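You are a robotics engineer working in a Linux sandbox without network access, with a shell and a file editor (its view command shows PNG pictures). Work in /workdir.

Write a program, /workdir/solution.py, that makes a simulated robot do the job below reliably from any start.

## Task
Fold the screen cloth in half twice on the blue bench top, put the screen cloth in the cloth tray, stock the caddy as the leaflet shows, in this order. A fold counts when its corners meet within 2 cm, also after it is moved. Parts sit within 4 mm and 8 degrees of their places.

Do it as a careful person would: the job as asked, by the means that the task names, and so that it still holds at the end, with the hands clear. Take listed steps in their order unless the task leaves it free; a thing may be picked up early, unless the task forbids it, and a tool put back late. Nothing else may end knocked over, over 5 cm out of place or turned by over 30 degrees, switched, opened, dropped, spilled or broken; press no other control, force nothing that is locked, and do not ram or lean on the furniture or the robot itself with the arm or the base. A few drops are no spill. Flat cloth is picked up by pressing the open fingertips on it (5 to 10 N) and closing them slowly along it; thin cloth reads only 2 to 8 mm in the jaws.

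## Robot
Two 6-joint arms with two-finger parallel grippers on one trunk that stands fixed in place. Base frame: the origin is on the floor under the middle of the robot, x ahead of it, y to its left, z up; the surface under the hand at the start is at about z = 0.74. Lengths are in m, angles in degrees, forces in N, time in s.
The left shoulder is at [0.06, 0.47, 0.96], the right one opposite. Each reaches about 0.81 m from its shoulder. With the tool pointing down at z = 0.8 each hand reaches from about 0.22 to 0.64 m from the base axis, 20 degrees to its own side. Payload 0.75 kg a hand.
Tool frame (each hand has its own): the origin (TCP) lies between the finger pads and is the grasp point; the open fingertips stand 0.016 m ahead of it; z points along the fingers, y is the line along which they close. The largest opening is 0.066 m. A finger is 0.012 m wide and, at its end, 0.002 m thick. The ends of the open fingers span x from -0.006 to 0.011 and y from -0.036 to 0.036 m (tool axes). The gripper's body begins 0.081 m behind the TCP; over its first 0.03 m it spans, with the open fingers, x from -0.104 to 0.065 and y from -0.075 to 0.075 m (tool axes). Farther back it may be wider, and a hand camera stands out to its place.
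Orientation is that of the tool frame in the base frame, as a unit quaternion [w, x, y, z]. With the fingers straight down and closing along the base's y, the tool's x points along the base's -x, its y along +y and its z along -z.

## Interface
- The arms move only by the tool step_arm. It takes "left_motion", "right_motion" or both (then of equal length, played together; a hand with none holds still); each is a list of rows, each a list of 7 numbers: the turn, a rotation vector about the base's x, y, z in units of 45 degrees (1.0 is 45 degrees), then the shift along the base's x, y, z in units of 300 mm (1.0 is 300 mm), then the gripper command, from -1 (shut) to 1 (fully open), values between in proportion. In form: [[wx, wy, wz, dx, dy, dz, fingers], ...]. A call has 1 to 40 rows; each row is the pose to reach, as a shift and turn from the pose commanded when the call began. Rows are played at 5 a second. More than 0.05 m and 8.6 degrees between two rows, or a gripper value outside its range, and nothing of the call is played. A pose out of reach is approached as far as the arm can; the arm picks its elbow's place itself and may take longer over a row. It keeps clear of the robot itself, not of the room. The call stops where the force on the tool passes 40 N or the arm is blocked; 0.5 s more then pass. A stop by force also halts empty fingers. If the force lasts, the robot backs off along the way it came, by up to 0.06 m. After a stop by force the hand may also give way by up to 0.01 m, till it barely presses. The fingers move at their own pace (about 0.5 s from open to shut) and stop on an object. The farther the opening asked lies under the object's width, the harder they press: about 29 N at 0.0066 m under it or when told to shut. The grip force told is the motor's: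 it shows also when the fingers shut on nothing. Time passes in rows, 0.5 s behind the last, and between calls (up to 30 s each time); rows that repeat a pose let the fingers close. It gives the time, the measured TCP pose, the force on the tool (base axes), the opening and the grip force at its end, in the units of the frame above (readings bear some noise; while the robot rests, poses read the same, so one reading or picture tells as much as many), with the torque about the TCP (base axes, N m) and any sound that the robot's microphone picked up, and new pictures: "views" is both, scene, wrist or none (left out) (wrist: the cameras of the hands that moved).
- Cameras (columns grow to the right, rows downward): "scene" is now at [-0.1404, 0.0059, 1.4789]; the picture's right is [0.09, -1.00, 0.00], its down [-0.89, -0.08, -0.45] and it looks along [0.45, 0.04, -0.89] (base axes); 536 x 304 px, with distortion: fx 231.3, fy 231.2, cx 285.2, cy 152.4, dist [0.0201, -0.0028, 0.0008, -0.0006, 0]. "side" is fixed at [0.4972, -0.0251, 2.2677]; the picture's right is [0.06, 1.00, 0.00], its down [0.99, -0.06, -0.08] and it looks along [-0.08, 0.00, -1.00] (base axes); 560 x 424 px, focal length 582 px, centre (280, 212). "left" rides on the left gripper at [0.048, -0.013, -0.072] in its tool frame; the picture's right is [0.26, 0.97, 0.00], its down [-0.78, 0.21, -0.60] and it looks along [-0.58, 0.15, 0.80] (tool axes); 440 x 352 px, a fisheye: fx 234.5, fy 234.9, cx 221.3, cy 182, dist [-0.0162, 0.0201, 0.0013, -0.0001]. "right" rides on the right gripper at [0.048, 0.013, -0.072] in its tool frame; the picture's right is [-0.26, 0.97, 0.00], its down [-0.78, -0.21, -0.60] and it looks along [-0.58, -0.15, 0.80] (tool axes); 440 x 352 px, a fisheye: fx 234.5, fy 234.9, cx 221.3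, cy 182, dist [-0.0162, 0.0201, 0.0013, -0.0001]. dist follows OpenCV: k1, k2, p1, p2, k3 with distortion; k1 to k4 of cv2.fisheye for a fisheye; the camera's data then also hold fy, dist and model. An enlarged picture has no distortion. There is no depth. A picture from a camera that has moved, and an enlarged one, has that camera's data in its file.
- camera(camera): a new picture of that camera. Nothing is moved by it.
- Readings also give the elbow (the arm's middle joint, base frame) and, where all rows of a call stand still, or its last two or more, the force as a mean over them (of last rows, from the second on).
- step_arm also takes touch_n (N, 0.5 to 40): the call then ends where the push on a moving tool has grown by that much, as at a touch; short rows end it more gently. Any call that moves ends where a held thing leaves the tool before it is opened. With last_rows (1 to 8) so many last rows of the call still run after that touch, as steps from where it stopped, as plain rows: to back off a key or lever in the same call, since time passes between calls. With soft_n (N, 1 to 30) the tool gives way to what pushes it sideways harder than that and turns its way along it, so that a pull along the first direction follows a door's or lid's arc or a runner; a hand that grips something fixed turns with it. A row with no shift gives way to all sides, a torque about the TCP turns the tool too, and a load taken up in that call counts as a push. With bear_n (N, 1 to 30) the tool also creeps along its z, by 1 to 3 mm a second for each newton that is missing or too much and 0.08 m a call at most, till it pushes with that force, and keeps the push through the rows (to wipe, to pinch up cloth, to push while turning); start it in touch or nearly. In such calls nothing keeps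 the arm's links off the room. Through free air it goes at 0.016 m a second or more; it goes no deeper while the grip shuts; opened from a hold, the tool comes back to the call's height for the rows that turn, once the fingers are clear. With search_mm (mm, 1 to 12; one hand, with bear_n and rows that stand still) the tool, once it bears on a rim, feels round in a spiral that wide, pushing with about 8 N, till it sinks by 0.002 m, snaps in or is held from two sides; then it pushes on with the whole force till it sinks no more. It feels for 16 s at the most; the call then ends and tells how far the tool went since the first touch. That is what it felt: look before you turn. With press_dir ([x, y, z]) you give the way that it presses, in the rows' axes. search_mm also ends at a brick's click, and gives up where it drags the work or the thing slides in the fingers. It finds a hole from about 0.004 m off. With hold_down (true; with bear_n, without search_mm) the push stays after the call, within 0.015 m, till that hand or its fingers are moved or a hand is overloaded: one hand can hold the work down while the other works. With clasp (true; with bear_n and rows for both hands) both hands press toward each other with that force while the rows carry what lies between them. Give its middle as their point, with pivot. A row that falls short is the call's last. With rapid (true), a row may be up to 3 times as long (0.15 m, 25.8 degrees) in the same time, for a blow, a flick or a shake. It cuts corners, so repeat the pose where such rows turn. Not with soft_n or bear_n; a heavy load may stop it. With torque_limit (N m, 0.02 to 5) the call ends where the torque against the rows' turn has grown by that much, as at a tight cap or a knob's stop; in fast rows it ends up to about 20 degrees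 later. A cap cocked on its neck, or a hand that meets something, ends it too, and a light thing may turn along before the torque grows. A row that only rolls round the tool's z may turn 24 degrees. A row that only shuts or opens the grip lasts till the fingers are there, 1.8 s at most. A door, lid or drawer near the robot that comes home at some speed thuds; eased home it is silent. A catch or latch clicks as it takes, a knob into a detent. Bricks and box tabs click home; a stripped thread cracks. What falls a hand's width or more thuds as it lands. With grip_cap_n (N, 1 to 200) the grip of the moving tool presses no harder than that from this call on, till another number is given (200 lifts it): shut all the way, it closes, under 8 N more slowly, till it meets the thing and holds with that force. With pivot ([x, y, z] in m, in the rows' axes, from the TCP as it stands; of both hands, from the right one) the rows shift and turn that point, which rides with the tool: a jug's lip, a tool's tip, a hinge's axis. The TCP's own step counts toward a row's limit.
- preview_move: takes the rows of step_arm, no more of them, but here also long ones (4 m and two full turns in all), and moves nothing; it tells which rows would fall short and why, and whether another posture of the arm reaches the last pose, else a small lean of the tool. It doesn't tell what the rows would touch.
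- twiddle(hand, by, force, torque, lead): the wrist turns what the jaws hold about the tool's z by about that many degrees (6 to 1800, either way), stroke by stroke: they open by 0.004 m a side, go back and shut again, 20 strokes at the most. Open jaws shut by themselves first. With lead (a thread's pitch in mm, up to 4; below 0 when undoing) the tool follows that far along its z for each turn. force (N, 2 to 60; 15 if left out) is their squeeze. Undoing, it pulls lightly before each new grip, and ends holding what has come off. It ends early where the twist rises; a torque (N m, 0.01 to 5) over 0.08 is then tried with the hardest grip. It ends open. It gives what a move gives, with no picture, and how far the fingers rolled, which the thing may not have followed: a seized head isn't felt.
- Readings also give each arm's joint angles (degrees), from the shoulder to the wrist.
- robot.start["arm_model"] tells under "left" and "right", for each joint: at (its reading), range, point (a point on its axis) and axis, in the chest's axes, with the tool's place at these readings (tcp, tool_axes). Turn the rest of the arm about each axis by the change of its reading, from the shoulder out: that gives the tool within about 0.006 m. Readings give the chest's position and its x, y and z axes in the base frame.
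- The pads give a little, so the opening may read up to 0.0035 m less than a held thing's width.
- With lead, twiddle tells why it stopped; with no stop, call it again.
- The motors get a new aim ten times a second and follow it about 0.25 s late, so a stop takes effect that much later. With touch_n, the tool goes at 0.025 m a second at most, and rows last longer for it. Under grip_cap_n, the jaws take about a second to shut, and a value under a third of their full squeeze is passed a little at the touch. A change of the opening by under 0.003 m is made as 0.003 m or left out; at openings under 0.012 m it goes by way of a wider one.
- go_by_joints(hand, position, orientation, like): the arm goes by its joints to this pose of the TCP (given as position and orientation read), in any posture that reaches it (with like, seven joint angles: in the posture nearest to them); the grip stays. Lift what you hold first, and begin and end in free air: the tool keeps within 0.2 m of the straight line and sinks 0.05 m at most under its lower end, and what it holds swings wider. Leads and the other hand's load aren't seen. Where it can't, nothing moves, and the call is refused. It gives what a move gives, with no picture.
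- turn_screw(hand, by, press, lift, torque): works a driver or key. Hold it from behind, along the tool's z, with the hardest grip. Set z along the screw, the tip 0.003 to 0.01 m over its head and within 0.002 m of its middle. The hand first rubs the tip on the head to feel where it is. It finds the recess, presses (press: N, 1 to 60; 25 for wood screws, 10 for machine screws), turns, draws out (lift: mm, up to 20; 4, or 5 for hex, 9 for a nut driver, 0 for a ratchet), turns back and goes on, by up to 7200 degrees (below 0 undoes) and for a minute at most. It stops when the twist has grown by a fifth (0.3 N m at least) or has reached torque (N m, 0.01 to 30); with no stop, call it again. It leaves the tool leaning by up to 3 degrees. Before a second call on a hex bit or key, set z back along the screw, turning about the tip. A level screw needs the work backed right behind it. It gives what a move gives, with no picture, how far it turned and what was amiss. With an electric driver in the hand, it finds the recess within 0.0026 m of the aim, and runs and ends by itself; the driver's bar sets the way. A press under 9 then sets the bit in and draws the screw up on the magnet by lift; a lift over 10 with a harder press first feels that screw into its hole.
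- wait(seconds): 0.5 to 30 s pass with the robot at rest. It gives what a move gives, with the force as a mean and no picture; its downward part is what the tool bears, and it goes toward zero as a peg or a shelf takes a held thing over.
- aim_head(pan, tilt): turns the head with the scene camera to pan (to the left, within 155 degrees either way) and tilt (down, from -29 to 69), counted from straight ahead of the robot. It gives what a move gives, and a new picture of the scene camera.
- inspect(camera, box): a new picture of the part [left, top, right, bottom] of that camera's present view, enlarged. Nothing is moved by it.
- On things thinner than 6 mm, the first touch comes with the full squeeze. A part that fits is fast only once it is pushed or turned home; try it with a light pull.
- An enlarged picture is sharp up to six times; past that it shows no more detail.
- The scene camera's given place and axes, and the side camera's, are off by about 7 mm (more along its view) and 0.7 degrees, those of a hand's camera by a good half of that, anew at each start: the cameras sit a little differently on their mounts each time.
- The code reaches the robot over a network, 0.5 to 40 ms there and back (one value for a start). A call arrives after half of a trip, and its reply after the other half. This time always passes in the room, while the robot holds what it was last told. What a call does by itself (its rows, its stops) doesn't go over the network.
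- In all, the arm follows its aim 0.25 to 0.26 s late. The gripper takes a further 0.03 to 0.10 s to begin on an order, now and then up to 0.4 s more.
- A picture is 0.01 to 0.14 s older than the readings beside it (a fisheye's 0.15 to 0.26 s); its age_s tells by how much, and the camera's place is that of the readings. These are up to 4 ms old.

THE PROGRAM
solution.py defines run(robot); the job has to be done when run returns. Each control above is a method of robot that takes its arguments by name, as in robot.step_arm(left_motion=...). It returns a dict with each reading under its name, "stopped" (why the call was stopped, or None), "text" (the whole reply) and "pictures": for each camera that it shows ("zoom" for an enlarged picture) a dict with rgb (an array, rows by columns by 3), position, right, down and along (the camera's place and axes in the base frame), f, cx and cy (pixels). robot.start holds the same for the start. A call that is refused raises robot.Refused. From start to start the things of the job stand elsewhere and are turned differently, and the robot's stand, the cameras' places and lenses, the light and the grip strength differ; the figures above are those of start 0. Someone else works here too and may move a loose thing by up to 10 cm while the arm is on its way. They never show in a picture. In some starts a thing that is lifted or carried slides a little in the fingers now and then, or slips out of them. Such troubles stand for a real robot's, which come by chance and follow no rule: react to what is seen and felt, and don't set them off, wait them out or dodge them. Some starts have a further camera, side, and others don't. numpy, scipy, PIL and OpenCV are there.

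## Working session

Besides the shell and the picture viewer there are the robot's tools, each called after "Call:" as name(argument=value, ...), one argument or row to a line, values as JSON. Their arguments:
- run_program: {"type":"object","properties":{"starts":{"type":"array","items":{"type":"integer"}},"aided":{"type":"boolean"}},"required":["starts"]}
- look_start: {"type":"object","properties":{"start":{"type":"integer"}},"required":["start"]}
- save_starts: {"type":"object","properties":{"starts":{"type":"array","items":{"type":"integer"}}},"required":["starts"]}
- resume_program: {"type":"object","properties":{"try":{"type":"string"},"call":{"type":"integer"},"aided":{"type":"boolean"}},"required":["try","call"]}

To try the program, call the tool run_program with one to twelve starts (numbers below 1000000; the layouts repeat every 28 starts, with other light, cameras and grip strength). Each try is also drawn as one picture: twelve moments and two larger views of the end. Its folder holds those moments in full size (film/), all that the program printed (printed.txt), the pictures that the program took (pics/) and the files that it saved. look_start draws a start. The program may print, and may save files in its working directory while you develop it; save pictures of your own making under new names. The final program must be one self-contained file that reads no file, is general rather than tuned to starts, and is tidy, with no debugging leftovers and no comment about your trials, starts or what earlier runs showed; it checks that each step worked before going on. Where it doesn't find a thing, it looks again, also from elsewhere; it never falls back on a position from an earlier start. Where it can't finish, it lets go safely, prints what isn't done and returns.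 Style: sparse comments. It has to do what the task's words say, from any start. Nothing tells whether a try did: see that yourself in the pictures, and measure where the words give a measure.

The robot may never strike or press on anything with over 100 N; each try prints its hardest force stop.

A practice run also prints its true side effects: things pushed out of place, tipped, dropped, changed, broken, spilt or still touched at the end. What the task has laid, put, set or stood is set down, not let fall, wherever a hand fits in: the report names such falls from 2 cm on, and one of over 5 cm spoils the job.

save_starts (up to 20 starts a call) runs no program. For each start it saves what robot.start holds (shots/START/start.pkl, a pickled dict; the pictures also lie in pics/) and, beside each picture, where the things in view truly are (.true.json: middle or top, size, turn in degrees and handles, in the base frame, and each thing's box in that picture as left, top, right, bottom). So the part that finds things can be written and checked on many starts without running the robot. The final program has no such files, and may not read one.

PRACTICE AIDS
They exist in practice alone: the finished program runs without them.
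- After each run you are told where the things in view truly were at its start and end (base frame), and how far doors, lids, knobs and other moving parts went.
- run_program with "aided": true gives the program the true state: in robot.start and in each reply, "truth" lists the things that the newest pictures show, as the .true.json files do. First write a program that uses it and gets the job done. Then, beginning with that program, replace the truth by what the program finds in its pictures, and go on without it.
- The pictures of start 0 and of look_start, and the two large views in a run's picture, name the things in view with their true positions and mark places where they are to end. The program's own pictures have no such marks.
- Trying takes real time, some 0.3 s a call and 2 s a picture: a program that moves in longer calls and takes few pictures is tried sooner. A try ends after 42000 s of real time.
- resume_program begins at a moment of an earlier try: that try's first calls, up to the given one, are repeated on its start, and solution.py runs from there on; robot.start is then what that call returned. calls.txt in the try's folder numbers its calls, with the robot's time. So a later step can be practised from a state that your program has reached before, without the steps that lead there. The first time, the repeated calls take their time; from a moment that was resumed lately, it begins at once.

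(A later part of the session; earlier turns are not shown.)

Call:
run_program(
  starts=[497,498,499,500,501,502,503,504,505,506,507,508],
)

```text
start 497: the program ran to its end; ended at 533 s after 329 calls; force stops 0; side effects: none; picture: runs/252_start497/film.png
truly, at the start (base frame, m): screen cloth middle [0.412, 0.213, 0.741], its own corners [[0.248, 0.346, 0.741], [0.278, 0.05, 0.741], [0.575, 0.085, 0.742], [0.544, 0.372, 0.741]], 100% lying open; blue bench top top [0.535, 0.175, 0.74], turned -90.0 degrees; cloth tray inside top [0.385, 0.51, 0.744], turned -90.0 degrees; cleaning caddy middle [0.525, -0.125, 0.754], turned -81.0 degrees; solvent bottle middle [0.397, -0.008, 0.793], turned 28.0 degrees; screen spray middle [0.332, -0.146, 0.794], turned 57.0 degrees; finger cot tube middle [0.352, -0.213, 0.775], turned 65.0 degrees; air blower middle [0.218, -0.168, 0.794], turned -100.0 degrees; swab tube middle [0.283, -0.286, 0.783], turned 72.0 degrees; lens brush middle [0.307, -0.069, 0.78], turned -36.0 degrees; inspection torch middle [0.294, -0.206, 0.782], turned -155.0 degrees; sticker tub middle [0.247, -0.035, 0.769], turned 18.0 degrees; cloth tray middle [0.385, 0.51, 0.752], turned -90.0 degrees; pack of surface wipes middle [0.805, 0.375, 0.766], turned -93.0 degrees; leaflet middle [0.728, -0.11, 0.873], turned -92.0 degrees
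truly, at the end (base frame, m): screen cloth middle [0.389, 0.518, 0.748], its own corners [[0.462, 0.448, 0.747], [0.459, 0.446, 0.757], [0.458, 0.457, 0.76], [0.457, 0.451, 0.745]], 26% lying open; blue bench top top [0.535, 0.175, 0.74], turned -90.0 degrees; cloth tray inside top [0.385, 0.51, 0.744], turned -90.0 degrees; cleaning caddy middle [0.525, -0.125, 0.754], turned -81.0 degrees; solvent bottle middle [0.543, -0.034, 0.798], turned -84.0 degrees; screen spray middle [0.551, -0.093, 0.799], turned 36.0 degrees; finger cot tube middle [0.56, -0.147, 0.78], turned 146.0 degrees; air blower middle [0.569, -0.206, 0.799], turned 107.0 degrees; swab tube middle [0.478, -0.045, 0.788], turned 88.0 degrees; lens brush middle [0.488, -0.102, 0.785], turned -14.0 degrees; inspection torch middle [0.496, -0.155, 0.787], turned -168.0 degrees; sticker tub middle [0.505, -0.215, 0.774], turned 35.0 degrees; cloth tray middle [0.385, 0.51, 0.752], turned -90.0 degrees; red lead middle [0.342, -0.765, 0.742]; red power plug middle [0.49, -0.73, 0.745], turned -90.0 degrees; red usb plug middle [0.488, -0.8, 0.744], turned -90.0 degrees

start 498: the program ran to its end; ended at 604 s after 384 calls; force stops 0; side effects: none; picture: runs/252_start498/film.png
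truly, at the start (base frame, m): screen cloth middle [0.412, 0.011, 0.741], its own corners [[0.261, 0.159, 0.741], [0.263, -0.139, 0.741], [0.562, -0.132, 0.742], [0.558, 0.157, 0.741]], 99% lying open; blue bench top top [0.585, -0.025, 0.74], turned -90.0 degrees; cloth tray inside top [0.435, 0.31, 0.744], turned -90.0 degrees; cleaning caddy middle [0.577, -0.285, 0.754], turned -97.0 degrees; solvent bottle middle [0.511, -0.472, 0.793], turned 170.0 degrees; screen spray middle [0.366, -0.189, 0.794], turned -3.0 degrees; finger cot tube middle [0.316, -0.332, 0.775], turned 171.0 degrees; air blower middle [0.382, -0.337, 0.794], turned 148.0 degrees; swab tube middle [0.463, -0.348, 0.783], turned 85.0 degrees; lens brush middle [0.312, -0.475, 0.78], turned 7.0 degrees; inspection torch middle [0.297, -0.263, 0.782], turned -175.0 degrees; sticker tub middle [0.367, -0.267, 0.769], turned 161.0 degrees; cloth tray middle [0.435, 0.31, 0.752], turned -90.0 degrees
truly, at the end (base frame, m): screen cloth middle [0.428, 0.301, 0.751], its own corners [[0.494, 0.258, 0.745], [0.497, 0.245, 0.745], [0.515, 0.249, 0.76], [0.48, 0.245, 0.746]], 26% lying open; blue bench top top [0.585, -0.025, 0.74], turned -90.0 degrees; cloth tray inside top [0.435, 0.31, 0.744], turned -90.0 degrees; cleaning caddy middle [0.577, -0.285, 0.754], turned -97.0 degrees; solvent bottle middle [0.618, -0.202, 0.798], turned 166.0 degrees; screen spray middle [0.61, -0.261, 0.799], turned -24.0 degrees; finger cot tube middle [0.605, -0.314, 0.78], turned -161.0 degrees; air blower middle [0.597, -0.374, 0.799], turned -174.0 degrees; swab tube middle [0.554, -0.194, 0.788], turned 98.0 degrees; lens brush middle [0.546, -0.252, 0.785], turned 72.0 degrees; inspection torch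 middle [0.54, -0.306, 0.787], turned 162.0 degrees; sticker tub middle [0.533, -0.365, 0.774], turned 140.0 degrees; cloth tray middle [0.435, 0.31, 0.752], turned -90.0 degrees

start 499: the program ran to its end; ended at 476 s after 298 calls; force stops 0; side effects: none; picture: runs/252_start499/film.png
truly, at the start (base frame, m): screen cloth middle [0.463, 0.1, 0.741], its own corners [[0.305, 0.24, 0.741], [0.322, -0.057, 0.741], [0.62, -0.035, 0.742], [0.601, 0.253, 0.741]], 100% lying open; blue bench top top [0.585, 0.075, 0.74], turned -90.0 degrees; cloth tray inside top [0.435, 0.41, 0.744], turned -90.0 degrees; cleaning caddy middle [0.56, -0.219, 0.754], turned 105.0 degrees; solvent bottle middle [0.43, -0.216, 0.793], turned 84.0 degrees; screen spray middle [0.321, -0.357, 0.794], turned -140.0 degrees; finger cot tube middle [0.31, -0.087, 0.775], turned 83.0 degrees; air blower middle [0.494, -0.399, 0.794], turned 152.0 degrees; swab tube middle [0.383, -0.084, 0.783], turned 72.0 degrees; lens brush middle [0.408, -0.307, 0.78], turned 135.0 degrees; inspection torch middle [0.321, -0.161, 0.782], turned -132.0 degrees; sticker tub middle [0.354, -0.228, 0.769], turned 41.0 degrees; cloth tray middle [0.435, 0.41, 0.752], turned -90.0 degrees
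truly, at the end (base frame, m): screen cloth middle [0.434, 0.423, 0.748], its own corners [[0.508, 0.354, 0.746], [0.503, 0.349, 0.756], [0.507, 0.365, 0.758], [0.499, 0.355, 0.745]], 26% lying open; blue bench top top [0.585, 0.075, 0.74], turned -90.0 degrees; cloth tray inside top [0.435, 0.41, 0.744], turned -90.0 degrees; cleaning caddy middle [0.56, -0.219, 0.754], turned 105.0 degrees; solvent bottle middle [0.552, -0.312, 0.798], turned 118.0 degrees; screen spray middle [0.538, -0.256, 0.799], turned -140.0 degrees; finger cot tube middle [0.522, -0.203, 0.78], turned 96.0 degrees; air blower middle [0.507, -0.145, 0.799], turned 175.0 degrees; swab tube middle [0.615, -0.296, 0.788], turned 40.0 degrees; lens brush middle [0.601, -0.239, 0.785], turned -127.0 degrees; inspection torch middle [0.585, -0.187, 0.787], turned -154.0 degrees; sticker tub middle [0.57, -0.126, 0.774], turned 45.0 degrees; cloth tray middle [0.435, 0.41, 0.752], turned -90.0 degrees; red lead middle [0.392, -0.865, 0.742]; red power plug middle [0.54, -0.83, 0.745], turned -90.0 degrees

start 500: the program ran to its end; ended at 444 s after 274 calls; force stops 0; side effects: none; picture: runs/252_start500/film.png
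truly, at the start (base frame, m): screen cloth middle [0.418, 0.116, 0.741], its own corners [[0.252, 0.246, 0.741], [0.287, -0.049, 0.741], [0.583, -0.01, 0.742], [0.547, 0.277, 0.741]], 100% lying open; blue bench top top [0.585, 0.075, 0.74], turned -90.0 degrees; cloth tray inside top [0.435, 0.41, 0.744], turned -90.0 degrees; cleaning caddy middle [0.517, -0.223, 0.754], turned -94.0 degrees; solvent bottle middle [0.41, -0.301, 0.793], turned -176.0 degrees; screen spray middle [0.412, -0.143, 0.794], turned -85.0 degrees; finger cot tube middle [0.569, -0.433, 0.775], turned 115.0 degrees; air blower middle [0.313, -0.419, 0.794], turned 12.0 degrees; swab tube middle [0.369, -0.078, 0.783], turned -89.0 degrees; lens brush middle [0.303, -0.341, 0.78], turned 135.0 degrees; inspection torch middle [0.428, -0.394, 0.782], turned -139.0 degrees; sticker tub middle [0.309, -0.232, 0.769], turned 37.0 degrees; leaflet middle [0.778, -0.218, 0.873], turned -95.0 degrees
truly, at the end (base frame, m): screen cloth middle [0.431, 0.421, 0.749], its own corners [[0.512, 0.357, 0.745], [0.506, 0.352, 0.757], [0.506, 0.367, 0.754], [0.498, 0.357, 0.745]], 27% lying open; blue bench top top [0.585, 0.075, 0.74], turned -90.0 degrees; cloth tray inside top [0.435, 0.41, 0.744], turned -90.0 degrees; cleaning caddy middle [0.517, -0.223, 0.754], turned -94.0 degrees; solvent bottle middle [0.554, -0.138, 0.798], turned -128.0 degrees; screen spray middle [0.549, -0.196, 0.799], turned -98.0 degrees; finger cot tube middle [0.547, -0.251, 0.78], turned 175.0 degrees; air blower middle [0.542, -0.311, 0.799], turned 19.0 degrees; swab tube middle [0.489, -0.133, 0.788], turned -103.0 degrees; lens brush middle [0.486, -0.191, 0.785], turned 170.0 degrees; inspection torch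 middle [0.481, -0.246, 0.787], turned -123.0 degrees; sticker tub middle [0.478, -0.306, 0.774], turned 15.0 degrees; cloth tray middle [0.435, 0.41, 0.752], turned -90.0 degrees; red lead middle [0.392, -0.865, 0.742]; red power plug middle [0.54, -0.83, 0.745], turned -90.0 degrees

start 501: the program ran to its end; ended at 105 s after 58 calls; force stops 0; side effects: none; picture: runs/252_start501/film.png
truly, at the start (base frame, m): screen cloth middle [0.437, 0.023, 0.741], its own corners [[0.287, 0.172, 0.741], [0.287, -0.126, 0.741], [0.586, -0.121, 0.742], [0.584, 0.168, 0.741]], 99% lying open; blue bench top top [0.535, 0.025, 0.74], turned -90.0 degrees; cloth tray inside top [0.385, 0.36, 0.744], turned -90.0 degrees; cleaning caddy middle [0.483, -0.25, 0.754], turned 74.0 degrees; solvent bottle middle [0.263, -0.158, 0.793], turned -45.0 degrees; screen spray middle [0.259, -0.321, 0.794], turned 25.0 degrees; finger cot tube middle [0.354, -0.44, 0.775], turned -103.0 degrees; air blower middle [0.24, -0.394, 0.794], turned 101.0 degrees; swab tube middle [0.278, -0.258, 0.783], turned -22.0 degrees; lens brush middle [0.348, -0.358, 0.78], turned 124.0 degrees; inspection torch middle [0.37, -0.501, 0.782], turned 43.0 degrees; sticker tub middle [0.337, -0.151, 0.769], turned 112.0 degrees; leaflet middle [0.746, -0.27, 0.873], turned -92.0 degrees; cloth tray middle [0.385, 0.36, 0.752], turned -90.0 degrees
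truly, at the end (base frame, m): screen cloth middle [0.434, 0.015, 0.741], its own corners [[0.29, 0.169, 0.741], [0.285, -0.128, 0.741], [0.575, -0.138, 0.742], [0.581, 0.156, 0.741]], 100% lying open; blue bench top top [0.535, 0.025, 0.74], turned -90.0 degrees; cloth tray inside top [0.385, 0.36, 0.744], turned -90.0 degrees; cleaning caddy middle [0.477, -0.264, 0.754], turned 75.0 degrees; solvent bottle middle [0.263, -0.158, 0.793], turned -45.0 degrees; screen spray middle [0.259, -0.321, 0.794], turned 25.0 degrees; finger cot tube middle [0.354, -0.44, 0.775], turned -103.0 degrees; air blower middle [0.24, -0.394, 0.794], turned 101.0 degrees; swab tube middle [0.278, -0.258, 0.783], turned -22.0 degrees; lens brush middle [0.348, -0.358, 0.78], turned 124.0 degrees; inspection torch middle [0.37, -0.501, 0.782], turned 43.0 degrees; sticker tub middle [0.337, -0.151, 0.769], turned 112.0 degrees; cloth tray middle [0.385, 0.36, 0.752], turned -90.0 degrees; red lead middle [0.342, -0.915, 0.742]; red power plug middle [0.49, -0.88, 0.745], turned -90.0 degrees
Stopped: the cloth is caught under the caddy. Not done: folding the cloth, putting it in the tray, stocking the screen spray, stocking the solvent bottle, stocking the air blower, stocking the finger cot tube, stocking the sticker tub, stocking the inspection torch, stocking the lens brush, stocking the swab tube.

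start 502: the program ran to its end; ended at 531 s after 336 calls; force stops 0; side effects: none; picture: runs/252_start502/film.png
truly, at the start (base frame, m): screen cloth middle [0.482, 0.06, 0.741], its own corners [[0.323, 0.198, 0.741], [0.343, -0.098, 0.741], [0.64, -0.073, 0.742], [0.619, 0.214, 0.741]], 100% lying open; blue bench top top [0.635, 0.025, 0.74], turned -90.0 degrees; cloth tray inside top [0.485, 0.36, 0.744], turned -90.0 degrees; cleaning caddy middle [0.604, -0.38, 0.754], turned 75.0 degrees; solvent bottle middle [0.412, -0.305, 0.793], turned 83.0 degrees; screen spray middle [0.473, -0.381, 0.794], turned 127.0 degrees; finger cot tube middle [0.458, -0.194, 0.775], turned 31.0 degrees; air blower middle [0.422, -0.475, 0.794], turned -167.0 degrees; swab tube middle [0.301, -0.421, 0.783], turned -62.0 degrees; lens brush middle [0.645, -0.109, 0.78], turned 153.0 degrees; inspection torch middle [0.476, -0.254, 0.782], turned -149.0 degrees; sticker tub middle [0.372, -0.154, 0.769], turned 71.0 degrees
truly, at the end (base frame, m): screen cloth middle [0.482, 0.368, 0.748], its own corners [[0.552, 0.304, 0.747], [0.561, 0.306, 0.748], [0.561, 0.304, 0.749], [0.547, 0.308, 0.745]], 27% lying open; blue bench top top [0.635, 0.025, 0.74], turned -90.0 degrees; cloth tray inside top [0.485, 0.36, 0.744], turned -90.0 degrees; cleaning caddy middle [0.604, -0.38, 0.754], turned 75.0 degrees; solvent bottle middle [0.551, -0.456, 0.798], turned 99.0 degrees; screen spray middle [0.567, -0.4, 0.799], turned 123.0 degrees; finger cot tube middle [0.581, -0.349, 0.78], turned 10.0 degrees; air blower middle [0.598, -0.291, 0.799], turned -147.0 degrees; swab tube middle [0.614, -0.474, 0.788], turned -75.0 degrees; lens brush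 middle [0.629, -0.416, 0.785], turned -173.0 degrees; inspection torch middle [0.643, -0.365, 0.787], turned -166.0 degrees; sticker tub middle [0.66, -0.307, 0.774], turned 21.0 degrees; cloth tray middle [0.485, 0.36, 0.752], turned -90.0 degrees; red lead middle [0.442, -0.915, 0.742]

start 503: the program ran to its end; ended at 450 s after 279 calls; force stops 0; side effects: none; picture: runs/252_start503/film.png
truly, at the start (base frame, m): screen cloth middle [0.394, 0.067, 0.741], its own corners [[0.22, 0.186, 0.741], [0.274, -0.107, 0.741], [0.567, -0.047, 0.742], [0.512, 0.236, 0.741]], 100% lying open; blue bench top top [0.535, 0.025, 0.74], turned -90.0 degrees; cloth tray inside top [0.385, 0.36, 0.744], turned -90.0 degrees; cleaning caddy middle [0.486, -0.272, 0.754], turned -84.0 degrees; solvent bottle middle [0.353, -0.367, 0.793], turned -72.0 degrees; screen spray middle [0.224, -0.494, 0.794], turned -83.0 degrees; finger cot tube middle [0.303, -0.444, 0.775], turned 75.0 degrees; air blower middle [0.4, -0.517, 0.794], turned 96.0 degrees; swab tube middle [0.355, -0.255, 0.783], turned -151.0 degrees; lens brush middle [0.351, -0.315, 0.78], turned 90.0 degrees; inspection torch middle [0.328, -0.171, 0.782], turned 86.0 degrees; sticker tub middle [0.22, -0.246, 0.769], turned -54.0 degrees; leaflet middle [0.713, -0.184, 0.873], turned -84.0 degrees; cloth tray middle [0.385, 0.36, 0.752], turned -90.0 degrees
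truly, at the end (base frame, m): screen cloth middle [0.371, 0.38, 0.748], its own corners [[0.443, 0.311, 0.747], [0.436, 0.306, 0.757], [0.437, 0.315, 0.76], [0.436, 0.313, 0.745]], 26% lying open; blue bench top top [0.535, 0.025, 0.74], turned -90.0 degrees; cloth tray inside top [0.385, 0.36, 0.744], turned -90.0 degrees; cleaning caddy middle [0.486, -0.272, 0.754], turned -84.0 degrees; solvent bottle middle [0.509, -0.181, 0.798], turned -68.0 degrees; screen spray middle [0.515, -0.241, 0.799], turned -47.0 degrees; finger cot tube middle [0.518, -0.295, 0.78], turned 130.0 degrees; air blower middle [0.526, -0.354, 0.799], turned 118.0 degrees; swab tube middle [0.445, -0.189, 0.788], turned -151.0 degrees; lens brush middle [0.451, -0.246, 0.785], turned 113.0 degrees; inspection torch middle [0.456, -0.3, 0.787], turned 61.0 degrees; sticker tub middle [0.462, -0.361, 0.774], turned -42.0 degrees; cloth tray middle [0.385, 0.36, 0.752], turned -90.0 degrees; red lead middle [0.342, -0.915, 0.742]; red power plug middle [0.49, -0.88, 0.745], turned -90.0 degrees

start 504: the program ran to its end; ended at 578 s after 354 calls; force stops 0; side effects: none; picture: runs/252_start504/film.png
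truly, at the start (base frame, m): screen cloth middle [0.464, 0.05, 0.741], its own corners [[0.311, 0.196, 0.741], [0.317, -0.102, 0.741], [0.616, -0.091, 0.742], [0.608, 0.198, 0.741]], 100% lying open; blue bench top top [0.585, 0.025, 0.74], turned -90.0 degrees; cloth tray inside top [0.435, 0.36, 0.744], turned -90.0 degrees; cleaning caddy middle [0.556, -0.33, 0.754], turned -74.0 degrees; solvent bottle middle [0.334, -0.441, 0.793], turned -14.0 degrees; screen spray middle [0.368, -0.203, 0.794], turned -9.0 degrees; finger cot tube middle [0.37, -0.274, 0.775], turned 73.0 degrees; air blower middle [0.42, -0.138, 0.794], turned -169.0 degrees; swab tube middle [0.403, -0.399, 0.783], turned 125.0 degrees; lens brush middle [0.353, -0.151, 0.78], turned 36.0 degrees; inspection torch middle [0.256, -0.43, 0.782], turned -157.0 degrees; sticker tub middle [0.292, -0.26, 0.769], turned 70.0 degrees
truly, at the end (base frame, m): screen cloth middle [0.436, 0.377, 0.748], its own corners [[0.5, 0.307, 0.746], [0.51, 0.307, 0.75], [0.507, 0.329, 0.75], [0.495, 0.311, 0.745]], 26% lying open; blue bench top top [0.585, 0.025, 0.74], turned -90.0 degrees; cloth tray inside top [0.435, 0.36, 0.744], turned -90.0 degrees; cleaning caddy middle [0.556, -0.33, 0.754], turned -74.0 degrees; solvent bottle middle [0.561, -0.237, 0.798], turned 54.0 degrees; screen spray middle [0.578, -0.294, 0.799], turned -51.0 degrees; finger cot tube middle [0.593, -0.344, 0.78], turned 4.0 degrees; air blower middle [0.61, -0.404, 0.799], turned 156.0 degrees; swab tube middle [0.499, -0.255, 0.788], turned 139.0 degrees; lens brush middle [0.515, -0.312, 0.785], turned -62.0 degrees; inspection torch middle [0.53, -0.362, 0.787], turned -155.0 degrees; sticker tub middle [0.548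, -0.421, 0.774], turned 35.0 degrees; cloth tray middle [0.435, 0.36, 0.752], turned -90.0 degrees; red lead middle [0.392, -0.915, 0.742]

start 505: the program ran to its end; ended at 477 s after 303 calls; force stops 0; side effects: none; picture: runs/252_start505/film.png
truly, at the start (base frame, m): screen cloth middle [0.454, 0.068, 0.741], its own corners [[0.282, 0.191, 0.741], [0.33, -0.103, 0.741], [0.624, -0.05, 0.742], [0.576, 0.234, 0.741]], 100% lying open; blue bench top top [0.585, 0.025, 0.74], turned -90.0 degrees; cloth tray inside top [0.435, 0.36, 0.744], turned -90.0 degrees; cleaning caddy middle [0.59, -0.249, 0.754], turned -90.0 degrees; solvent bottle middle [0.393, -0.485, 0.793], turned -72.0 degrees; screen spray middle [0.276, -0.143, 0.794], turned -8.0 degrees; finger cot tube middle [0.443, -0.18, 0.775], turned 6.0 degrees; air blower middle [0.414, -0.249, 0.794], turned -133.0 degrees; swab tube middle [0.472, -0.348, 0.783], turned 159.0 degrees; lens brush middle [0.32, -0.318, 0.78], turned 58.0 degrees; inspection torch middle [0.305, -0.407, 0.782], turned 4.0 degrees; sticker tub middle [0.323, -0.252, 0.769], turned -159.0 degrees
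truly, at the end (base frame, m): screen cloth middle [0.456, 0.375, 0.748], its own corners [[0.515, 0.297, 0.747], [0.513, 0.294, 0.748], [0.519, 0.308, 0.755], [0.513, 0.302, 0.745]], 26% lying open; blue bench top top [0.585, 0.025, 0.74], turned -90.0 degrees; cloth tray inside top [0.435, 0.36, 0.744], turned -90.0 degrees; cleaning caddy middle [0.59, -0.249, 0.754], turned -90.0 degrees; solvent bottle middle [0.621, -0.16, 0.798], turned -140.0 degrees; screen spray middle [0.621, -0.22, 0.799], turned -40.0 degrees; finger cot tube middle [0.621, -0.275, 0.78], turned 38.0 degrees; air blower middle [0.621, -0.334, 0.799], turned -151.0 degrees; swab tube middle [0.556, -0.162, 0.788], turned 175.0 degrees; lens brush middle [0.556, -0.221, 0.785], turned 95.0 degrees; inspection torch middle [0.557, -0.274, 0.787], turned 10.0 degrees; sticker tub middle [0.558, -0.334, 0.774], turned 178.0 degrees; cloth tray middle [0.435, 0.36, 0.752], turned -90.0 degrees; red lead middle [0.392, -0.915, 0.742]

start 506: the program ran to its end; ended at 463 s after 307 calls; force stops 0; side effects: none; picture: runs/252_start506/film.png
truly, at the start (base frame, m): screen cloth middle [0.481, -0.008, 0.741], its own corners [[0.313, 0.12, 0.741], [0.352, -0.175, 0.741], [0.647, -0.131, 0.742], [0.608, 0.155, 0.741]], 100% lying open; blue bench top top [0.585, -0.025, 0.74], turned -90.0 degrees; cloth tray inside top [0.435, 0.31, 0.744], turned -90.0 degrees; cleaning caddy middle [0.577, -0.279, 0.754], turned -90.0 degrees; solvent bottle middle [0.414, -0.362, 0.793], turned -158.0 degrees; screen spray middle [0.302, -0.279, 0.794], turned 130.0 degrees; finger cot tube middle [0.563, -0.492, 0.775], turned -1.0 degrees; air blower middle [0.291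, -0.413, 0.794], turned 99.0 degrees; swab tube middle [0.467, -0.485, 0.783], turned -121.0 degrees; lens brush middle [0.429, -0.276, 0.78], turned -69.0 degrees; inspection torch middle [0.362, -0.579, 0.782], turned 43.0 degrees; sticker tub middle [0.374, -0.206, 0.769], turned -63.0 degrees; cloth tray middle [0.435, 0.31, 0.752], turned -90.0 degrees
truly, at the end (base frame, m): screen cloth middle [0.439, 0.322, 0.748], its own corners [[0.511, 0.257, 0.746], [0.514, 0.259, 0.754], [0.515, 0.266, 0.76], [0.504, 0.258, 0.745]], 26% lying open; blue bench top top [0.585, -0.025, 0.74], turned -90.0 degrees; cloth tray inside top [0.435, 0.31, 0.744], turned -90.0 degrees; cleaning caddy middle [0.577, -0.279, 0.754], turned -90.0 degrees; solvent bottle middle [0.608, -0.19, 0.798], turned -168.0 degrees; screen spray middle [0.607, -0.249, 0.799], turned 114.0 degrees; finger cot tube middle [0.609, -0.303, 0.78], turned 59.0 degrees; air blower middle [0.61, -0.364, 0.799], turned 96.0 degrees; swab tube middle [0.542, -0.192, 0.788], turned -89.0 degrees; lens brush middle [0.543, -0.251, 0.785], turned -23.0 degrees; inspection torch middle [0.545, -0.303, 0.787], turned 82.0 degrees; sticker tub middle [0.544, -0.365, 0.774], turned -89.0 degrees; cloth tray middle [0.435, 0.31, 0.752], turned -90.0 degrees

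start 507: the program ran to its end; ended at 535 s after 356 calls; force stops 0; side effects: none; picture: runs/252_start507/film.png
truly, at the start (base frame, m): screen cloth middle [0.457, 0.018, 0.741], its own corners [[0.303, 0.163, 0.741], [0.311, -0.135, 0.741], [0.61, -0.122, 0.742], [0.6, 0.167, 0.741]], 100% lying open; blue bench top top [0.585, -0.025, 0.74], turned -90.0 degrees; cloth tray inside top [0.435, 0.31, 0.744], turned -90.0 degrees; cleaning caddy middle [0.546, -0.325, 0.754], turned -91.0 degrees; solvent bottle middle [0.39, -0.497, 0.793], turned -140.0 degrees; screen spray middle [0.364, -0.224, 0.794], turned -172.0 degrees; finger cot tube middle [0.261, -0.328, 0.775], turned -76.0 degrees; air blower middle [0.297, -0.207, 0.794], turned 120.0 degrees; swab tube middle [0.43, -0.283, 0.783], turned -7.0 degrees; lens brush middle [0.446, -0.42, 0.78], turned -14.0 degrees; inspection torch middle [0.323, -0.293, 0.782], turned -31.0 degrees; sticker tub middle [0.348, -0.408, 0.769], turned 25.0 degrees; cloth tray middle [0.435, 0.31, 0.752], turned -90.0 degrees
truly, at the end (base frame, m): screen cloth middle [0.454, 0.308, 0.748], its own corners [[0.513, 0.23, 0.747], [0.512, 0.225, 0.751], [0.512, 0.235, 0.754], [0.51, 0.234, 0.745]], 26% lying open; blue bench top top [0.585, -0.025, 0.74], turned -90.0 degrees; cloth tray inside top [0.435, 0.31, 0.744], turned -90.0 degrees; cleaning caddy middle [0.546, -0.325, 0.754], turned -91.0 degrees; solvent bottle middle [0.578, -0.238, 0.798], turned -71.0 degrees; screen spray middle [0.577, -0.296, 0.799], turned 175.0 degrees; finger cot tube middle [0.576, -0.351, 0.78], turned -50.0 degrees; air blower middle [0.575, -0.413, 0.799], turned 79.0 degrees; swab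 tube middle [0.515, -0.236, 0.788], turned -7.0 degrees; lens brush middle [0.513, -0.295, 0.785], turned 50.0 degrees; inspection torch middle [0.512, -0.349, 0.787], turned -49.0 degrees; sticker tub middle [0.51, -0.41, 0.774], turned 19.0 degrees; cloth tray middle [0.435, 0.31, 0.752], turned -90.0 degrees

start 508: the program ran to its end; ended at 501 s after 302 calls; force stops 0; side effects: none; picture: runs/252_start508/film.png
truly, at the start (base frame, m): screen cloth middle [0.408, 0.162, 0.741], its own corners [[0.249, 0.301, 0.741], [0.268, 0.004, 0.741], [0.566, 0.028, 0.742], [0.545, 0.316, 0.741]], 100% lying open; blue bench top top [0.535, 0.125, 0.74], turned -90.0 degrees; cloth tray inside top [0.385, 0.46, 0.744], turned -90.0 degrees; cleaning caddy middle [0.465, -0.237, 0.754], turned -92.0 degrees; solvent bottle middle [0.212, -0.112, 0.793], turned -21.0 degrees; screen spray middle [0.48, -0.032, 0.794], turned -90.0 degrees; finger cot tube middle [0.293, -0.414, 0.775], turned 147.0 degrees; air blower middle [0.338, -0.203, 0.794], turned -84.0 degrees; swab tube middle [0.289, -0.329, 0.783], turned 60.0 degrees; lens brush middle [0.314, -0.14, 0.78], turned -93.0 degrees; inspection torch middle [0.256, -0.038, 0.782], turned 156.0 degrees; sticker tub middle [0.225, -0.371, 0.769], turned -43.0 degrees; leaflet middle [0.702, -0.089, 0.873], turned -78.0 degrees; cloth tray middle [0.385, 0.46, 0.752], turned -90.0 degrees
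truly, at the end (base frame, m): screen cloth middle [0.381, 0.483, 0.748], its own corners [[0.45, 0.41, 0.747], [0.445, 0.409, 0.757], [0.445, 0.415, 0.76], [0.446, 0.413, 0.745]], 26% lying open; blue bench top top [0.535, 0.125, 0.74], turned -90.0 degrees; cloth tray inside top [0.385, 0.46, 0.744], turned -90.0 degrees; cleaning caddy middle [0.465, -0.237, 0.754], turned -92.0 degrees; solvent bottle middle [0.498, -0.151, 0.798], turned 89.0 degrees; screen spray middle [0.497, -0.208, 0.799], turned -104.0 degrees; finger cot tube middle [0.494, -0.262, 0.78], turned -161.0 degrees; air blower middle [0.494, -0.323, 0.799], turned -128.0 degrees; swab tube middle [0.434, -0.148, 0.788], turned 69.0 degrees; lens brush middle [0.431, -0.207, 0.785], turned -79.0 degrees; inspection torch middle [0.43, -0.261, 0.787], turned 120.0 degrees; sticker tub middle [0.429, -0.322, 0.774], turned -21.0 degrees; cloth tray middle [0.385, 0.46, 0.752], turned -90.0 degrees; red lead middle [0.342, -0.815, 0.742]; red power plug middle [0.49, -0.78, 0.745], turned -90.0 degrees; red usb plug middle [0.488, -0.85, 0.744], turned -90.0 degrees
```

```bash
cd /workdir; cat tools/mont.py; for s in 498 504; do ls runs/252_start$s/pics | grep -v json | tr '\n' ' '; echo; awk '{printf "%s:%s:%s ", $1,$2,substr($4,1,4)}' runs/252_start$s/calls.txt; echo; done
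```

```text
import sys,cv2,numpy as np
def mont(ims,cols,scale=1.0,labels=None):
    ims=[cv2.resize(i,None,fx=scale,fy=scale,interpolation=cv2.INTER_CUBIC if scale>1 else cv2.INTER_AREA) for i in ims]
    h=max(i.shape[0] for i in ims); w=max(i.shape[1] for i in ims)
    rows=(len(ims)+cols-1)//cols
    M=np.zeros((rows*h,cols*w,3),np.uint8)
    for k,i in enumerate(ims):
        r,c=divmod(k,cols); M[r*h:r*h+i.shape[0],c*w:c*w+i.shape[1]]=i
        if labels: cv2.putText(M,str(labels[k]),(c*w+3,r*h+14),0,0.5,(0,0,255),1)
    return M
if __name__=='__main__':
    out,cols,scale=sys.argv[1],int(sys.argv[2]),float(sys.argv[3]); fs=sys.argv[4:]
    cv2.imwrite(out,mont([cv2.imread(f) for f in fs],cols,scale,[ '/'.join(f.split('/')[-3::2]) for f in fs]))
000_left.png 000_right.png 000_scene.png 000_side.png 002_scene.png 003_scene.png 004_zoom.png 006_right.png 009_right.png 011_right.png 014_right.png 016_zoom.png 017_scene.png 018_zoom.png 020_left.png 023_left.png 025_left.png 028_left.png 030_zoom.png 031_zoom.png 034_zoom.png 036_right.png 039_scene.png 040_zoom.png 043_right.png 045_right.png 049_right.png 058_scene.png 059_zoom.png 062_zoom.png 063_left.png 064_right.png 066_zoom.png 096_zoom.png 098_left.png 103_left.png 113_left.png 115_left.png 122_right.png 137_left.png 138_zoom.png 148_left.png 149_zoom.png 156_left.png 158_left.png 160_left.png 166_left.png 167_zoom.png 174_left.png 175_zoom.png 183_left.png 185_left.png 187_left.png 193_left.png 194_zoom.png 205_left.png 206_zoom.png 208_zoom.png 209_scene.png 210_zoom.png 213_left.png 218_left.png 226_zoom.png 227_scene.png 228_zoom.png 230_left.png 231_zoom.png 240_left.png 241_zoom.png 249_left.png 251_left.png 253_left.png 259_left.png 260_zoom.png 266_left.png 267_zoom.png 270_zoom.png 272_right.png 275_right.png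 277_right.png 280_right.png 282_right.png 284_right.png 286_right.png 288_right.png 293_right.png 295_right.png 297_right.png 301_right.png 303_right.png 305_right.png 307_right.png 309_right.png 314_right.png 316_right.png 318_right.png 322_right.png 324_right.png 326_right.png 329_right.png 331_right.png 335_right.png 337_right.png 339_right.png 343_right.png 346_right.png 348_right.png 352_right.png 354_right.png 356_right.png 359_right.png 361_right.png 363_right.png 365_right.png 370_right.png 372_right.png 374_right.png 377_right.png 379_right.png 381_right.png 383_right.png 385_right.png 390_right.png 392_right.png 394_right.png 398_right.png 400_right.png 402_right.png 404_right.png 409_right.png 411_right.png 413_right.png 416_right.png 418_right.png 420_right.png 424_right.png 
1:3.8:step 2:5.0:aim_ 3:5.0:came 4:5.0:insp 5:10.0:step 6:10.0:came 7:12.3:step 8:12.3:came 9:16.5:step 10:16.5:came 11:18.6:step 12:18.6:came 13:23.4:step 14:23.4:insp 15:23.9:came 16:23.9:insp 17:28.9:step 18:28.9:came 19:31.2:step 20:31.2:came 21:35.4:step 22:35.4:came 23:37.5:step 24:37.5:came 25:41.9:step 26:42.0:insp 27:43.1:insp 28:44.3:step 29:44.3:insp 30:47.2:step 31:47.3:came 32:51.8:step 33:51.8:came 34:51.8:insp 35:62.3:step 36:62.3:came 37:65.4:step 38:65.4:came 39:67.8:step 40:72.1:step 41:72.2:came 42:75.5:step 43:76.2:step 44:76.9:step 45:79.1:step 46:81.6:step 47:84.4:step 48:84.4:came 49:84.4:insp 50:94.4:step 51:94.5:insp 52:94.5:came 53:94.9:came 54:98.0:step 55:98.0:insp 56:99.6:step 57:100.3:step 58:101.0:step 59:101.8:step 60:102.5:step 61:103.2:step 62:105.1:step 63:106.3:step 64:107.0:step 65:107.8:step 66:109.1:step 67:109.8:step 68:110.5:step 69:111.2:step 70:116.7:step 71:118.2:step 72:121.5:step 73:128.9:step 74:135.3:step 75:136.7:step 76:138.6:step 77:144.5:step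 78:144.5:insp 79:147.1:step 80:147.1:came 81:149.0:step 82:149.8:step 83:150.5:step 84:151.4:step 85:151.4:came 86:154.9:step 87:156.0:step 88:157.9:step 89:159.8:step 90:161.6:step 91:163.3:step 92:166.3:step 93:166.3:came 94:170.1:step 95:170.1:came 96:172.8:step 97:173.8:step 98:175.1:step 99:176.4:step 100:178.3:step 101:178.4:came 102:179.9:step 103:181.4:step 104:183.2:step 105:189.3:step 106:191.4:step 107:194.2:step 108:194.9:step 109:195.8:step 110:196.5:step 111:197.2:step 112:199.2:step 113:200.9:step 114:200.9:came 115:200.9:insp 116:202.8:step 117:205.1:step 118:205.8:step 119:206.5:step 120:207.2:step 121:208.0:step 122:209.9:step 123:211.6:step 124:211.6:came 125:211.6:insp 126:219.5:step 127:221.4:step 128:222.2:step 129:225.6:step 130:227.1:step 131:227.1:came 132:228.7:step 133:228.7:came 134:229.6:step 135:229.6:came 136:230.8:step 137:232.3:step 138:235.0:step 139:243.0:step 140:243.0:came 141:243.0:insp 142:244.8:step 143:248.0:step 144:248.7:step 145:250.6:step 146:252.4:step 147:252.4:came 148:252.4:insp 149:260.3:step 150:262.2:step 151:262.9:step 152:263.6:step 153:267.1:step 154:268.6:step 155:268.6:came 156:269.9:step 157:270.0:came 158:270.9:step 159:270.9:came 160:272.0:step 161:273.8:step 162:276.3:step 163:284.3:step 164:284.3:came 165:284.3:insp 166:286.1:step 167:289.3:step 168:290.0:step 169:290.7:step 170:291.4:step 171:292.1:step 172:292.9:step 173:294.8:step 174:296.5:step 175:296.5:came 176:296.6:insp 177:302.0:step 178:302.0:insp 179:302.1:came 180:302.1:insp 181:306.7:step 182:308.6:step 183:308.6:came 184:310.8:step 185:311.5:step 186:312.2:step 187:313.1:step 188:313.1:came 189:316.1:step 190:321.4:step 191:327.4:step 192:328.5:step 193:331.0:step 194:334.4:step 195:334.4:insp 196:334.5:came 197:334.5:insp 198:339.7:step 199:339.7:came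 200:339.7:insp 201:341.1:step 202:343.5:step 203:344.3:step 204:345.0:step 205:345.7:step 206:346.4:step 207:348.4:step 208:350.1:step 209:350.1:came 210:350.1:insp 211:354.8:step 212:356.7:step 213:357.4:step 214:358.1:step 215:361.1:step 216:362.6:step 217:362.6:came 218:364.0:step 219:364.0:came 220:365.0:step 221:365.0:came 222:366.1:step 223:367.9:step 224:370.4:step 225:375.1:step 226:375.1:came 227:375.2:insp 228:377.0:step 229:380.1:step 230:380.9:step 231:382.8:step 232:384.5:step 233:384.5:came 234:384.5:insp 235:390.4:step 236:391.5:step 237:391.5:insp 238:394.5:step 239:394.5:came 240:399.5:step 241:399.5:came 242:402.5:step 243:402.5:came 244:404.7:step 245:408.9:step 246:408.9:came 247:411.9:step 248:411.9:came 249:413.0:step 250:413.0:came 251:414.0:step 252:414.1:came 253:415.6:step 254:415.6:came 255:417.0:step 256:418.8:step 257:421.3:step 258:421.3:came 259:425.5:step 260:425.5:came 261:428.5:step 262:428.5:came 263:429.6:step 264:431.7:step 265:436.1:step 266:436.1:came 267:439.0:step 268:439.0:came 269:440.1:step 270:440.1:came 271:441.2:step 272:441.2:came 273:442.7:step 274:442.7:came 275:444.2:step 276:446.3:step 277:448.9:step 278:448.9:came 279:452.7:step 280:452.7:came 281:455.9:step 282:455.9:came 283:456.9:step 284:459.1:step 285:463.1:step 286:463.1:came 287:465.9:step 288:465.9:came 289:466.9:step 290:466.9:came 291:468.0:step 292:468.0:came 293:469.7:step 294:469.7:came 295:471.2:step 296:472.9:step 297:475.6:step 298:475.6:came 299:479.6:step 300:479.6:came 301:482.6:step 302:482.6:came 303:483.6:step 304:485.8:step 305:490.2:step 306:490.2:came 307:493.1:step 308:493.1:came 309:494.8:step 310:494.8:came 311:496.2:step 312:498.2:step 313:500.7:step 314:500.7:came 315:504.6:step 316:504.6:came 317:507.7:step 318:507.7:came 319:509.7:step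 320:513.6:step 321:513.6:came 322:516.4:step 323:516.4:came 324:517.6:step 325:517.6:came 326:519.1:step 327:519.1:came 328:520.5:step 329:522.6:step 330:525.4:step 331:525.4:came 332:529.0:step 333:529.0:came 334:531.7:step 335:531.7:came 336:533.8:step 337:538.1:step 338:538.1:came 339:541.0:step 340:541.0:came 341:542.1:step 342:542.1:came 343:543.2:step 344:543.2:came 345:544.7:step 346:544.7:came 347:546.1:step 348:547.9:step 349:550.2:step 350:550.2:came 351:554.3:step 352:554.3:came 353:557.3:step 354:557.4:came 355:558.4:step 356:560.5:step 357:565.4:step 358:565.5:came 359:568.4:step 360:568.4:came 361:569.5:step 362:569.5:came 363:571.2:step 364:571.2:came 365:572.6:step 366:574.6:step 367:577.3:step 368:577.4:came 369:581.1:step 370:581.1:came 371:583.7:step 372:583.8:came 373:586.0:step 374:589.9:step 375:589.9:came 376:592.8:step 377:592.8:came 378:594.4:step 379:594.4:came 380:595.9:step 381:597.6:step 382:599.9:step 383:599.9:came 384:604.0:step 
000_left.png 000_right.png 000_scene.png 000_side.png 002_scene.png 003_scene.png 004_zoom.png 007_right.png 009_right.png 012_right.png 014_right.png 017_zoom.png 018_scene.png 019_zoom.png 022_left.png 024_left.png 027_left.png 029_left.png 032_zoom.png 033_zoom.png 035_zoom.png 038_right.png 040_scene.png 041_zoom.png 044_right.png 046_right.png 051_right.png 059_scene.png 060_zoom.png 063_zoom.png 064_left.png 065_right.png 067_zoom.png 090_zoom.png 092_left.png 100_left.png 109_left.png 111_left.png 118_right.png 134_left.png 135_zoom.png 143_left.png 144_zoom.png 152_left.png 154_left.png 156_left.png 162_left.png 163_zoom.png 170_left.png 171_zoom.png 173_zoom.png 174_scene.png 175_zoom.png 178_left.png 183_left.png 192_zoom.png 193_scene.png 194_zoom.png 196_left.png 197_zoom.png 205_left.png 206_zoom.png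 214_left.png 216_left.png 218_left.png 224_left.png 225_zoom.png 231_left.png 232_zoom.png 235_zoom.png 238_right.png 240_right.png 242_right.png 246_right.png 248_right.png 251_right.png 255_right.png 257_right.png 259_right.png 264_right.png 266_right.png 268_right.png 270_right.png 272_right.png 276_right.png 278_right.png 280_right.png 284_right.png 286_right.png 288_right.png 290_right.png 292_right.png 296_right.png 298_right.png 301_right.png 305_right.png 307_right.png 309_right.png 311_right.png 315_right.png 318_right.png 320_right.png 323_right.png 325_right.png 327_right.png 329_right.png 331_right.png 335_right.png 338_right.png 340_right.png 344_right.png 346_right.png 348_right.png 350_right.png 352_right.png 356_right.png 359_right.png 361_right.png 364_right.png 366_right.png 368_right.png 370_right.png 372_right.png 376_right.png 379_right.png 381_right.png 384_right.png 386_right.png 388_right.png 390_right.png 394_right.png 
1:4.0:step 2:5.1:aim_ 3:5.2:came 4:5.2:insp 5:10.2:step 6:10.3:came 7:12.6:step 8:12.7:came 9:16.9:step 10:16.9:came 11:19.1:step 12:19.1:came 13:23.9:step 14:24.0:insp 15:24.5:came 16:24.5:insp 17:29.5:step 18:29.6:came 19:31.9:step 20:32.0:came 21:36.1:step 22:36.2:came 23:38.3:step 24:38.4:came 25:42.5:step 26:42.6:insp 27:43.7:insp 28:45.0:step 29:45.0:insp 30:48.0:step 31:48.0:came 32:52.5:step 33:52.5:came 34:52.6:insp 35:62.9:step 36:62.9:came 37:66.2:step 38:66.3:came 39:67.3:step 40:69.1:step 41:73.2:step 42:73.3:came 43:76.6:step 44:77.3:step 45:79.1:step 46:81.9:step 47:85.1:step 48:85.1:came 49:85.2:insp 50:95.4:step 51:95.4:insp 52:95.5:came 53:95.9:came 54:99.1:step 55:99.1:insp 56:100.7:step 57:101.5:step 58:102.2:step 59:103.0:step 60:106.3:step 61:107.1:step 62:107.8:step 63:108.6:step 64:116.5:step 65:118.1:step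 66:121.7:step 67:129.1:step 68:135.5:step 69:136.7:step 70:138.7:step 71:144.6:step 72:144.7:insp 73:147.2:step 74:147.3:came 75:149.3:step 76:150.0:step 77:150.8:step 78:151.6:step 79:152.4:step 80:153.3:step 81:153.3:came 82:156.8:step 83:158.5:step 84:160.7:step 85:162.0:step 86:168.4:step 87:171.3:step 88:171.4:came 89:175.2:step 90:175.2:came 91:178.0:step 92:179.2:step 93:180.5:step 94:181.9:step 95:183.4:step 96:183.5:came 97:185.0:step 98:186.6:step 99:188.3:step 100:194.3:step 101:196.5:step 102:199.2:step 103:200.0:step 104:200.7:step 105:201.5:step 106:202.2:step 107:203.0:step 108:204.9:step 109:206.9:step 110:206.9:came 111:207.0:insp 112:208.6:step 113:211.0:step 114:211.8:step 115:212.5:step 116:214.5:step 117:216.2:step 118:216.3:came 119:216.3:insp 120:224.4:step 121:226.3:step 122:227.1:step 123:227.8:step 124:230.8:step 125:232.4:step 126:232.4:came 127:233.8:step 128:233.8:came 129:234.8:step 130:234.8:came 131:236.0:step 132:237.5:step 133:240.1:step 134:248.3:step 135:248.3:came 136:248.4:insp 137:250.2:step 138:253.4:step 139:254.2:step 140:256.1:step 141:258.1:step 142:258.1:came 143:258.2:insp 144:263.9:step 145:263.9:insp 146:264.0:came 147:264.1:insp 148:268.5:step 149:270.6:step 150:270.7:came 151:272.8:step 152:273.6:step 153:274.3:step 154:275.3:step 155:275.3:came 156:278.8:step 157:285.2:step 158:291.4:step 159:292.7:step 160:295.3:step 161:298.6:step 162:298.7:insp 163:298.8:came 164:298.9:insp 165:303.7:step 166:303.7:came 167:303.8:insp 168:305.4:step 169:307.8:step 170:308.6:step 171:309.3:step 172:310.0:step 173:312.0:step 174:313.8:step 175:313.8:came 176:313.9:insp 177:318.5:step 178:320.5:step 179:321.2:step 180:322.0:step 181:324.9:step 182:326.5:step 183:326.5:came 184:327.7:step 185:327.8:came 186:328.8:step 187:328.8:came 188:330.0:step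 189:331.8:step 190:334.3:step 191:339.1:step 192:339.1:came 193:339.2:insp 194:341.1:step 195:344.2:step 196:345.0:step 197:346.9:step 198:348.7:step 199:348.7:came 200:348.8:insp 201:354.3:step 202:355.4:step 203:355.5:insp 204:358.5:step 205:358.5:came 206:364.0:step 207:364.0:came 208:367.1:step 209:367.1:came 210:368.2:step 211:369.9:step 212:373.9:step 213:373.9:came 214:376.9:step 215:377.0:came 216:378.7:step 217:378.7:came 218:380.2:step 219:382.2:step 220:384.8:step 221:384.8:came 222:388.7:step 223:388.7:came 224:391.8:step 225:391.8:came 226:392.9:step 227:394.8:step 228:399.8:step 229:399.9:came 230:402.9:step 231:402.9:came 232:404.0:step 233:404.0:came 234:405.1:step 235:405.2:came 236:406.7:step 237:406.8:came 238:408.2:step 239:410.0:step 240:412.6:step 241:412.6:came 242:416.6:step 243:416.7:came 244:419.8:step 245:419.9:came 246:421.7:step 247:426.2:step 248:426.2:came 249:429.2:step 250:429.2:came 251:430.4:step 252:430.4:came 253:431.6:step 254:431.6:came 255:433.3:step 256:433.4:came 257:434.8:step 258:436.6:step 259:439.4:step 260:439.4:came 261:443.4:step 262:443.4:came 263:446.4:step 264:446.4:came 265:447.5:step 266:449.4:step 267:454.6:step 268:454.6:came 269:457.6:step 270:457.6:came 271:458.7:step 272:458.8:came 273:460.5:step 274:460.5:came 275:462.0:step 276:464.0:step 277:466.6:step 278:466.6:came 279:471.5:step 280:471.5:came 281:474.6:step 282:474.6:came 283:476.5:step 284:481.2:step 285:481.3:came 286:484.2:step 287:484.3:came 288:485.4:step 289:485.4:came 290:486.5:step 291:486.5:came 292:488.1:step 293:488.1:came 294:489.6:step 295:491.7:step 296:494.5:step 297:494.6:came 298:498.5:step 299:498.6:came 300:501.3:step 301:501.4:came 302:502.4:step 303:504.4:step 304:508.9:step 305:508.9:came 306:512.0:step 307:512.0:came 308:513.1:step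 309:513.1:came 310:514.2:step 311:514.3:came 312:515.8:step 313:515.8:came 314:517.2:step 315:519.4:step 316:521.8:step 317:521.8:came 318:525.9:step 319:525.9:came 320:529.0:step 321:529.0:came 322:531.1:step 323:537.2:step 324:537.3:came 325:540.2:step 326:540.2:came 327:541.4:step 328:541.4:came 329:542.5:step 330:542.6:came 331:544.1:step 332:544.1:came 333:545.6:step 334:547.6:step 335:550.4:step 336:550.4:came 337:554.9:step 338:555.0:came 339:557.6:step 340:557.6:came 341:559.3:step 342:563.0:step 343:563.1:came 344:566.0:step 345:566.0:came 346:567.1:step 347:567.2:came 348:568.9:step 349:569.0:came 350:570.4:step 351:572.2:step 352:574.6:step 353:574.6:came 354:578.3:step 
```

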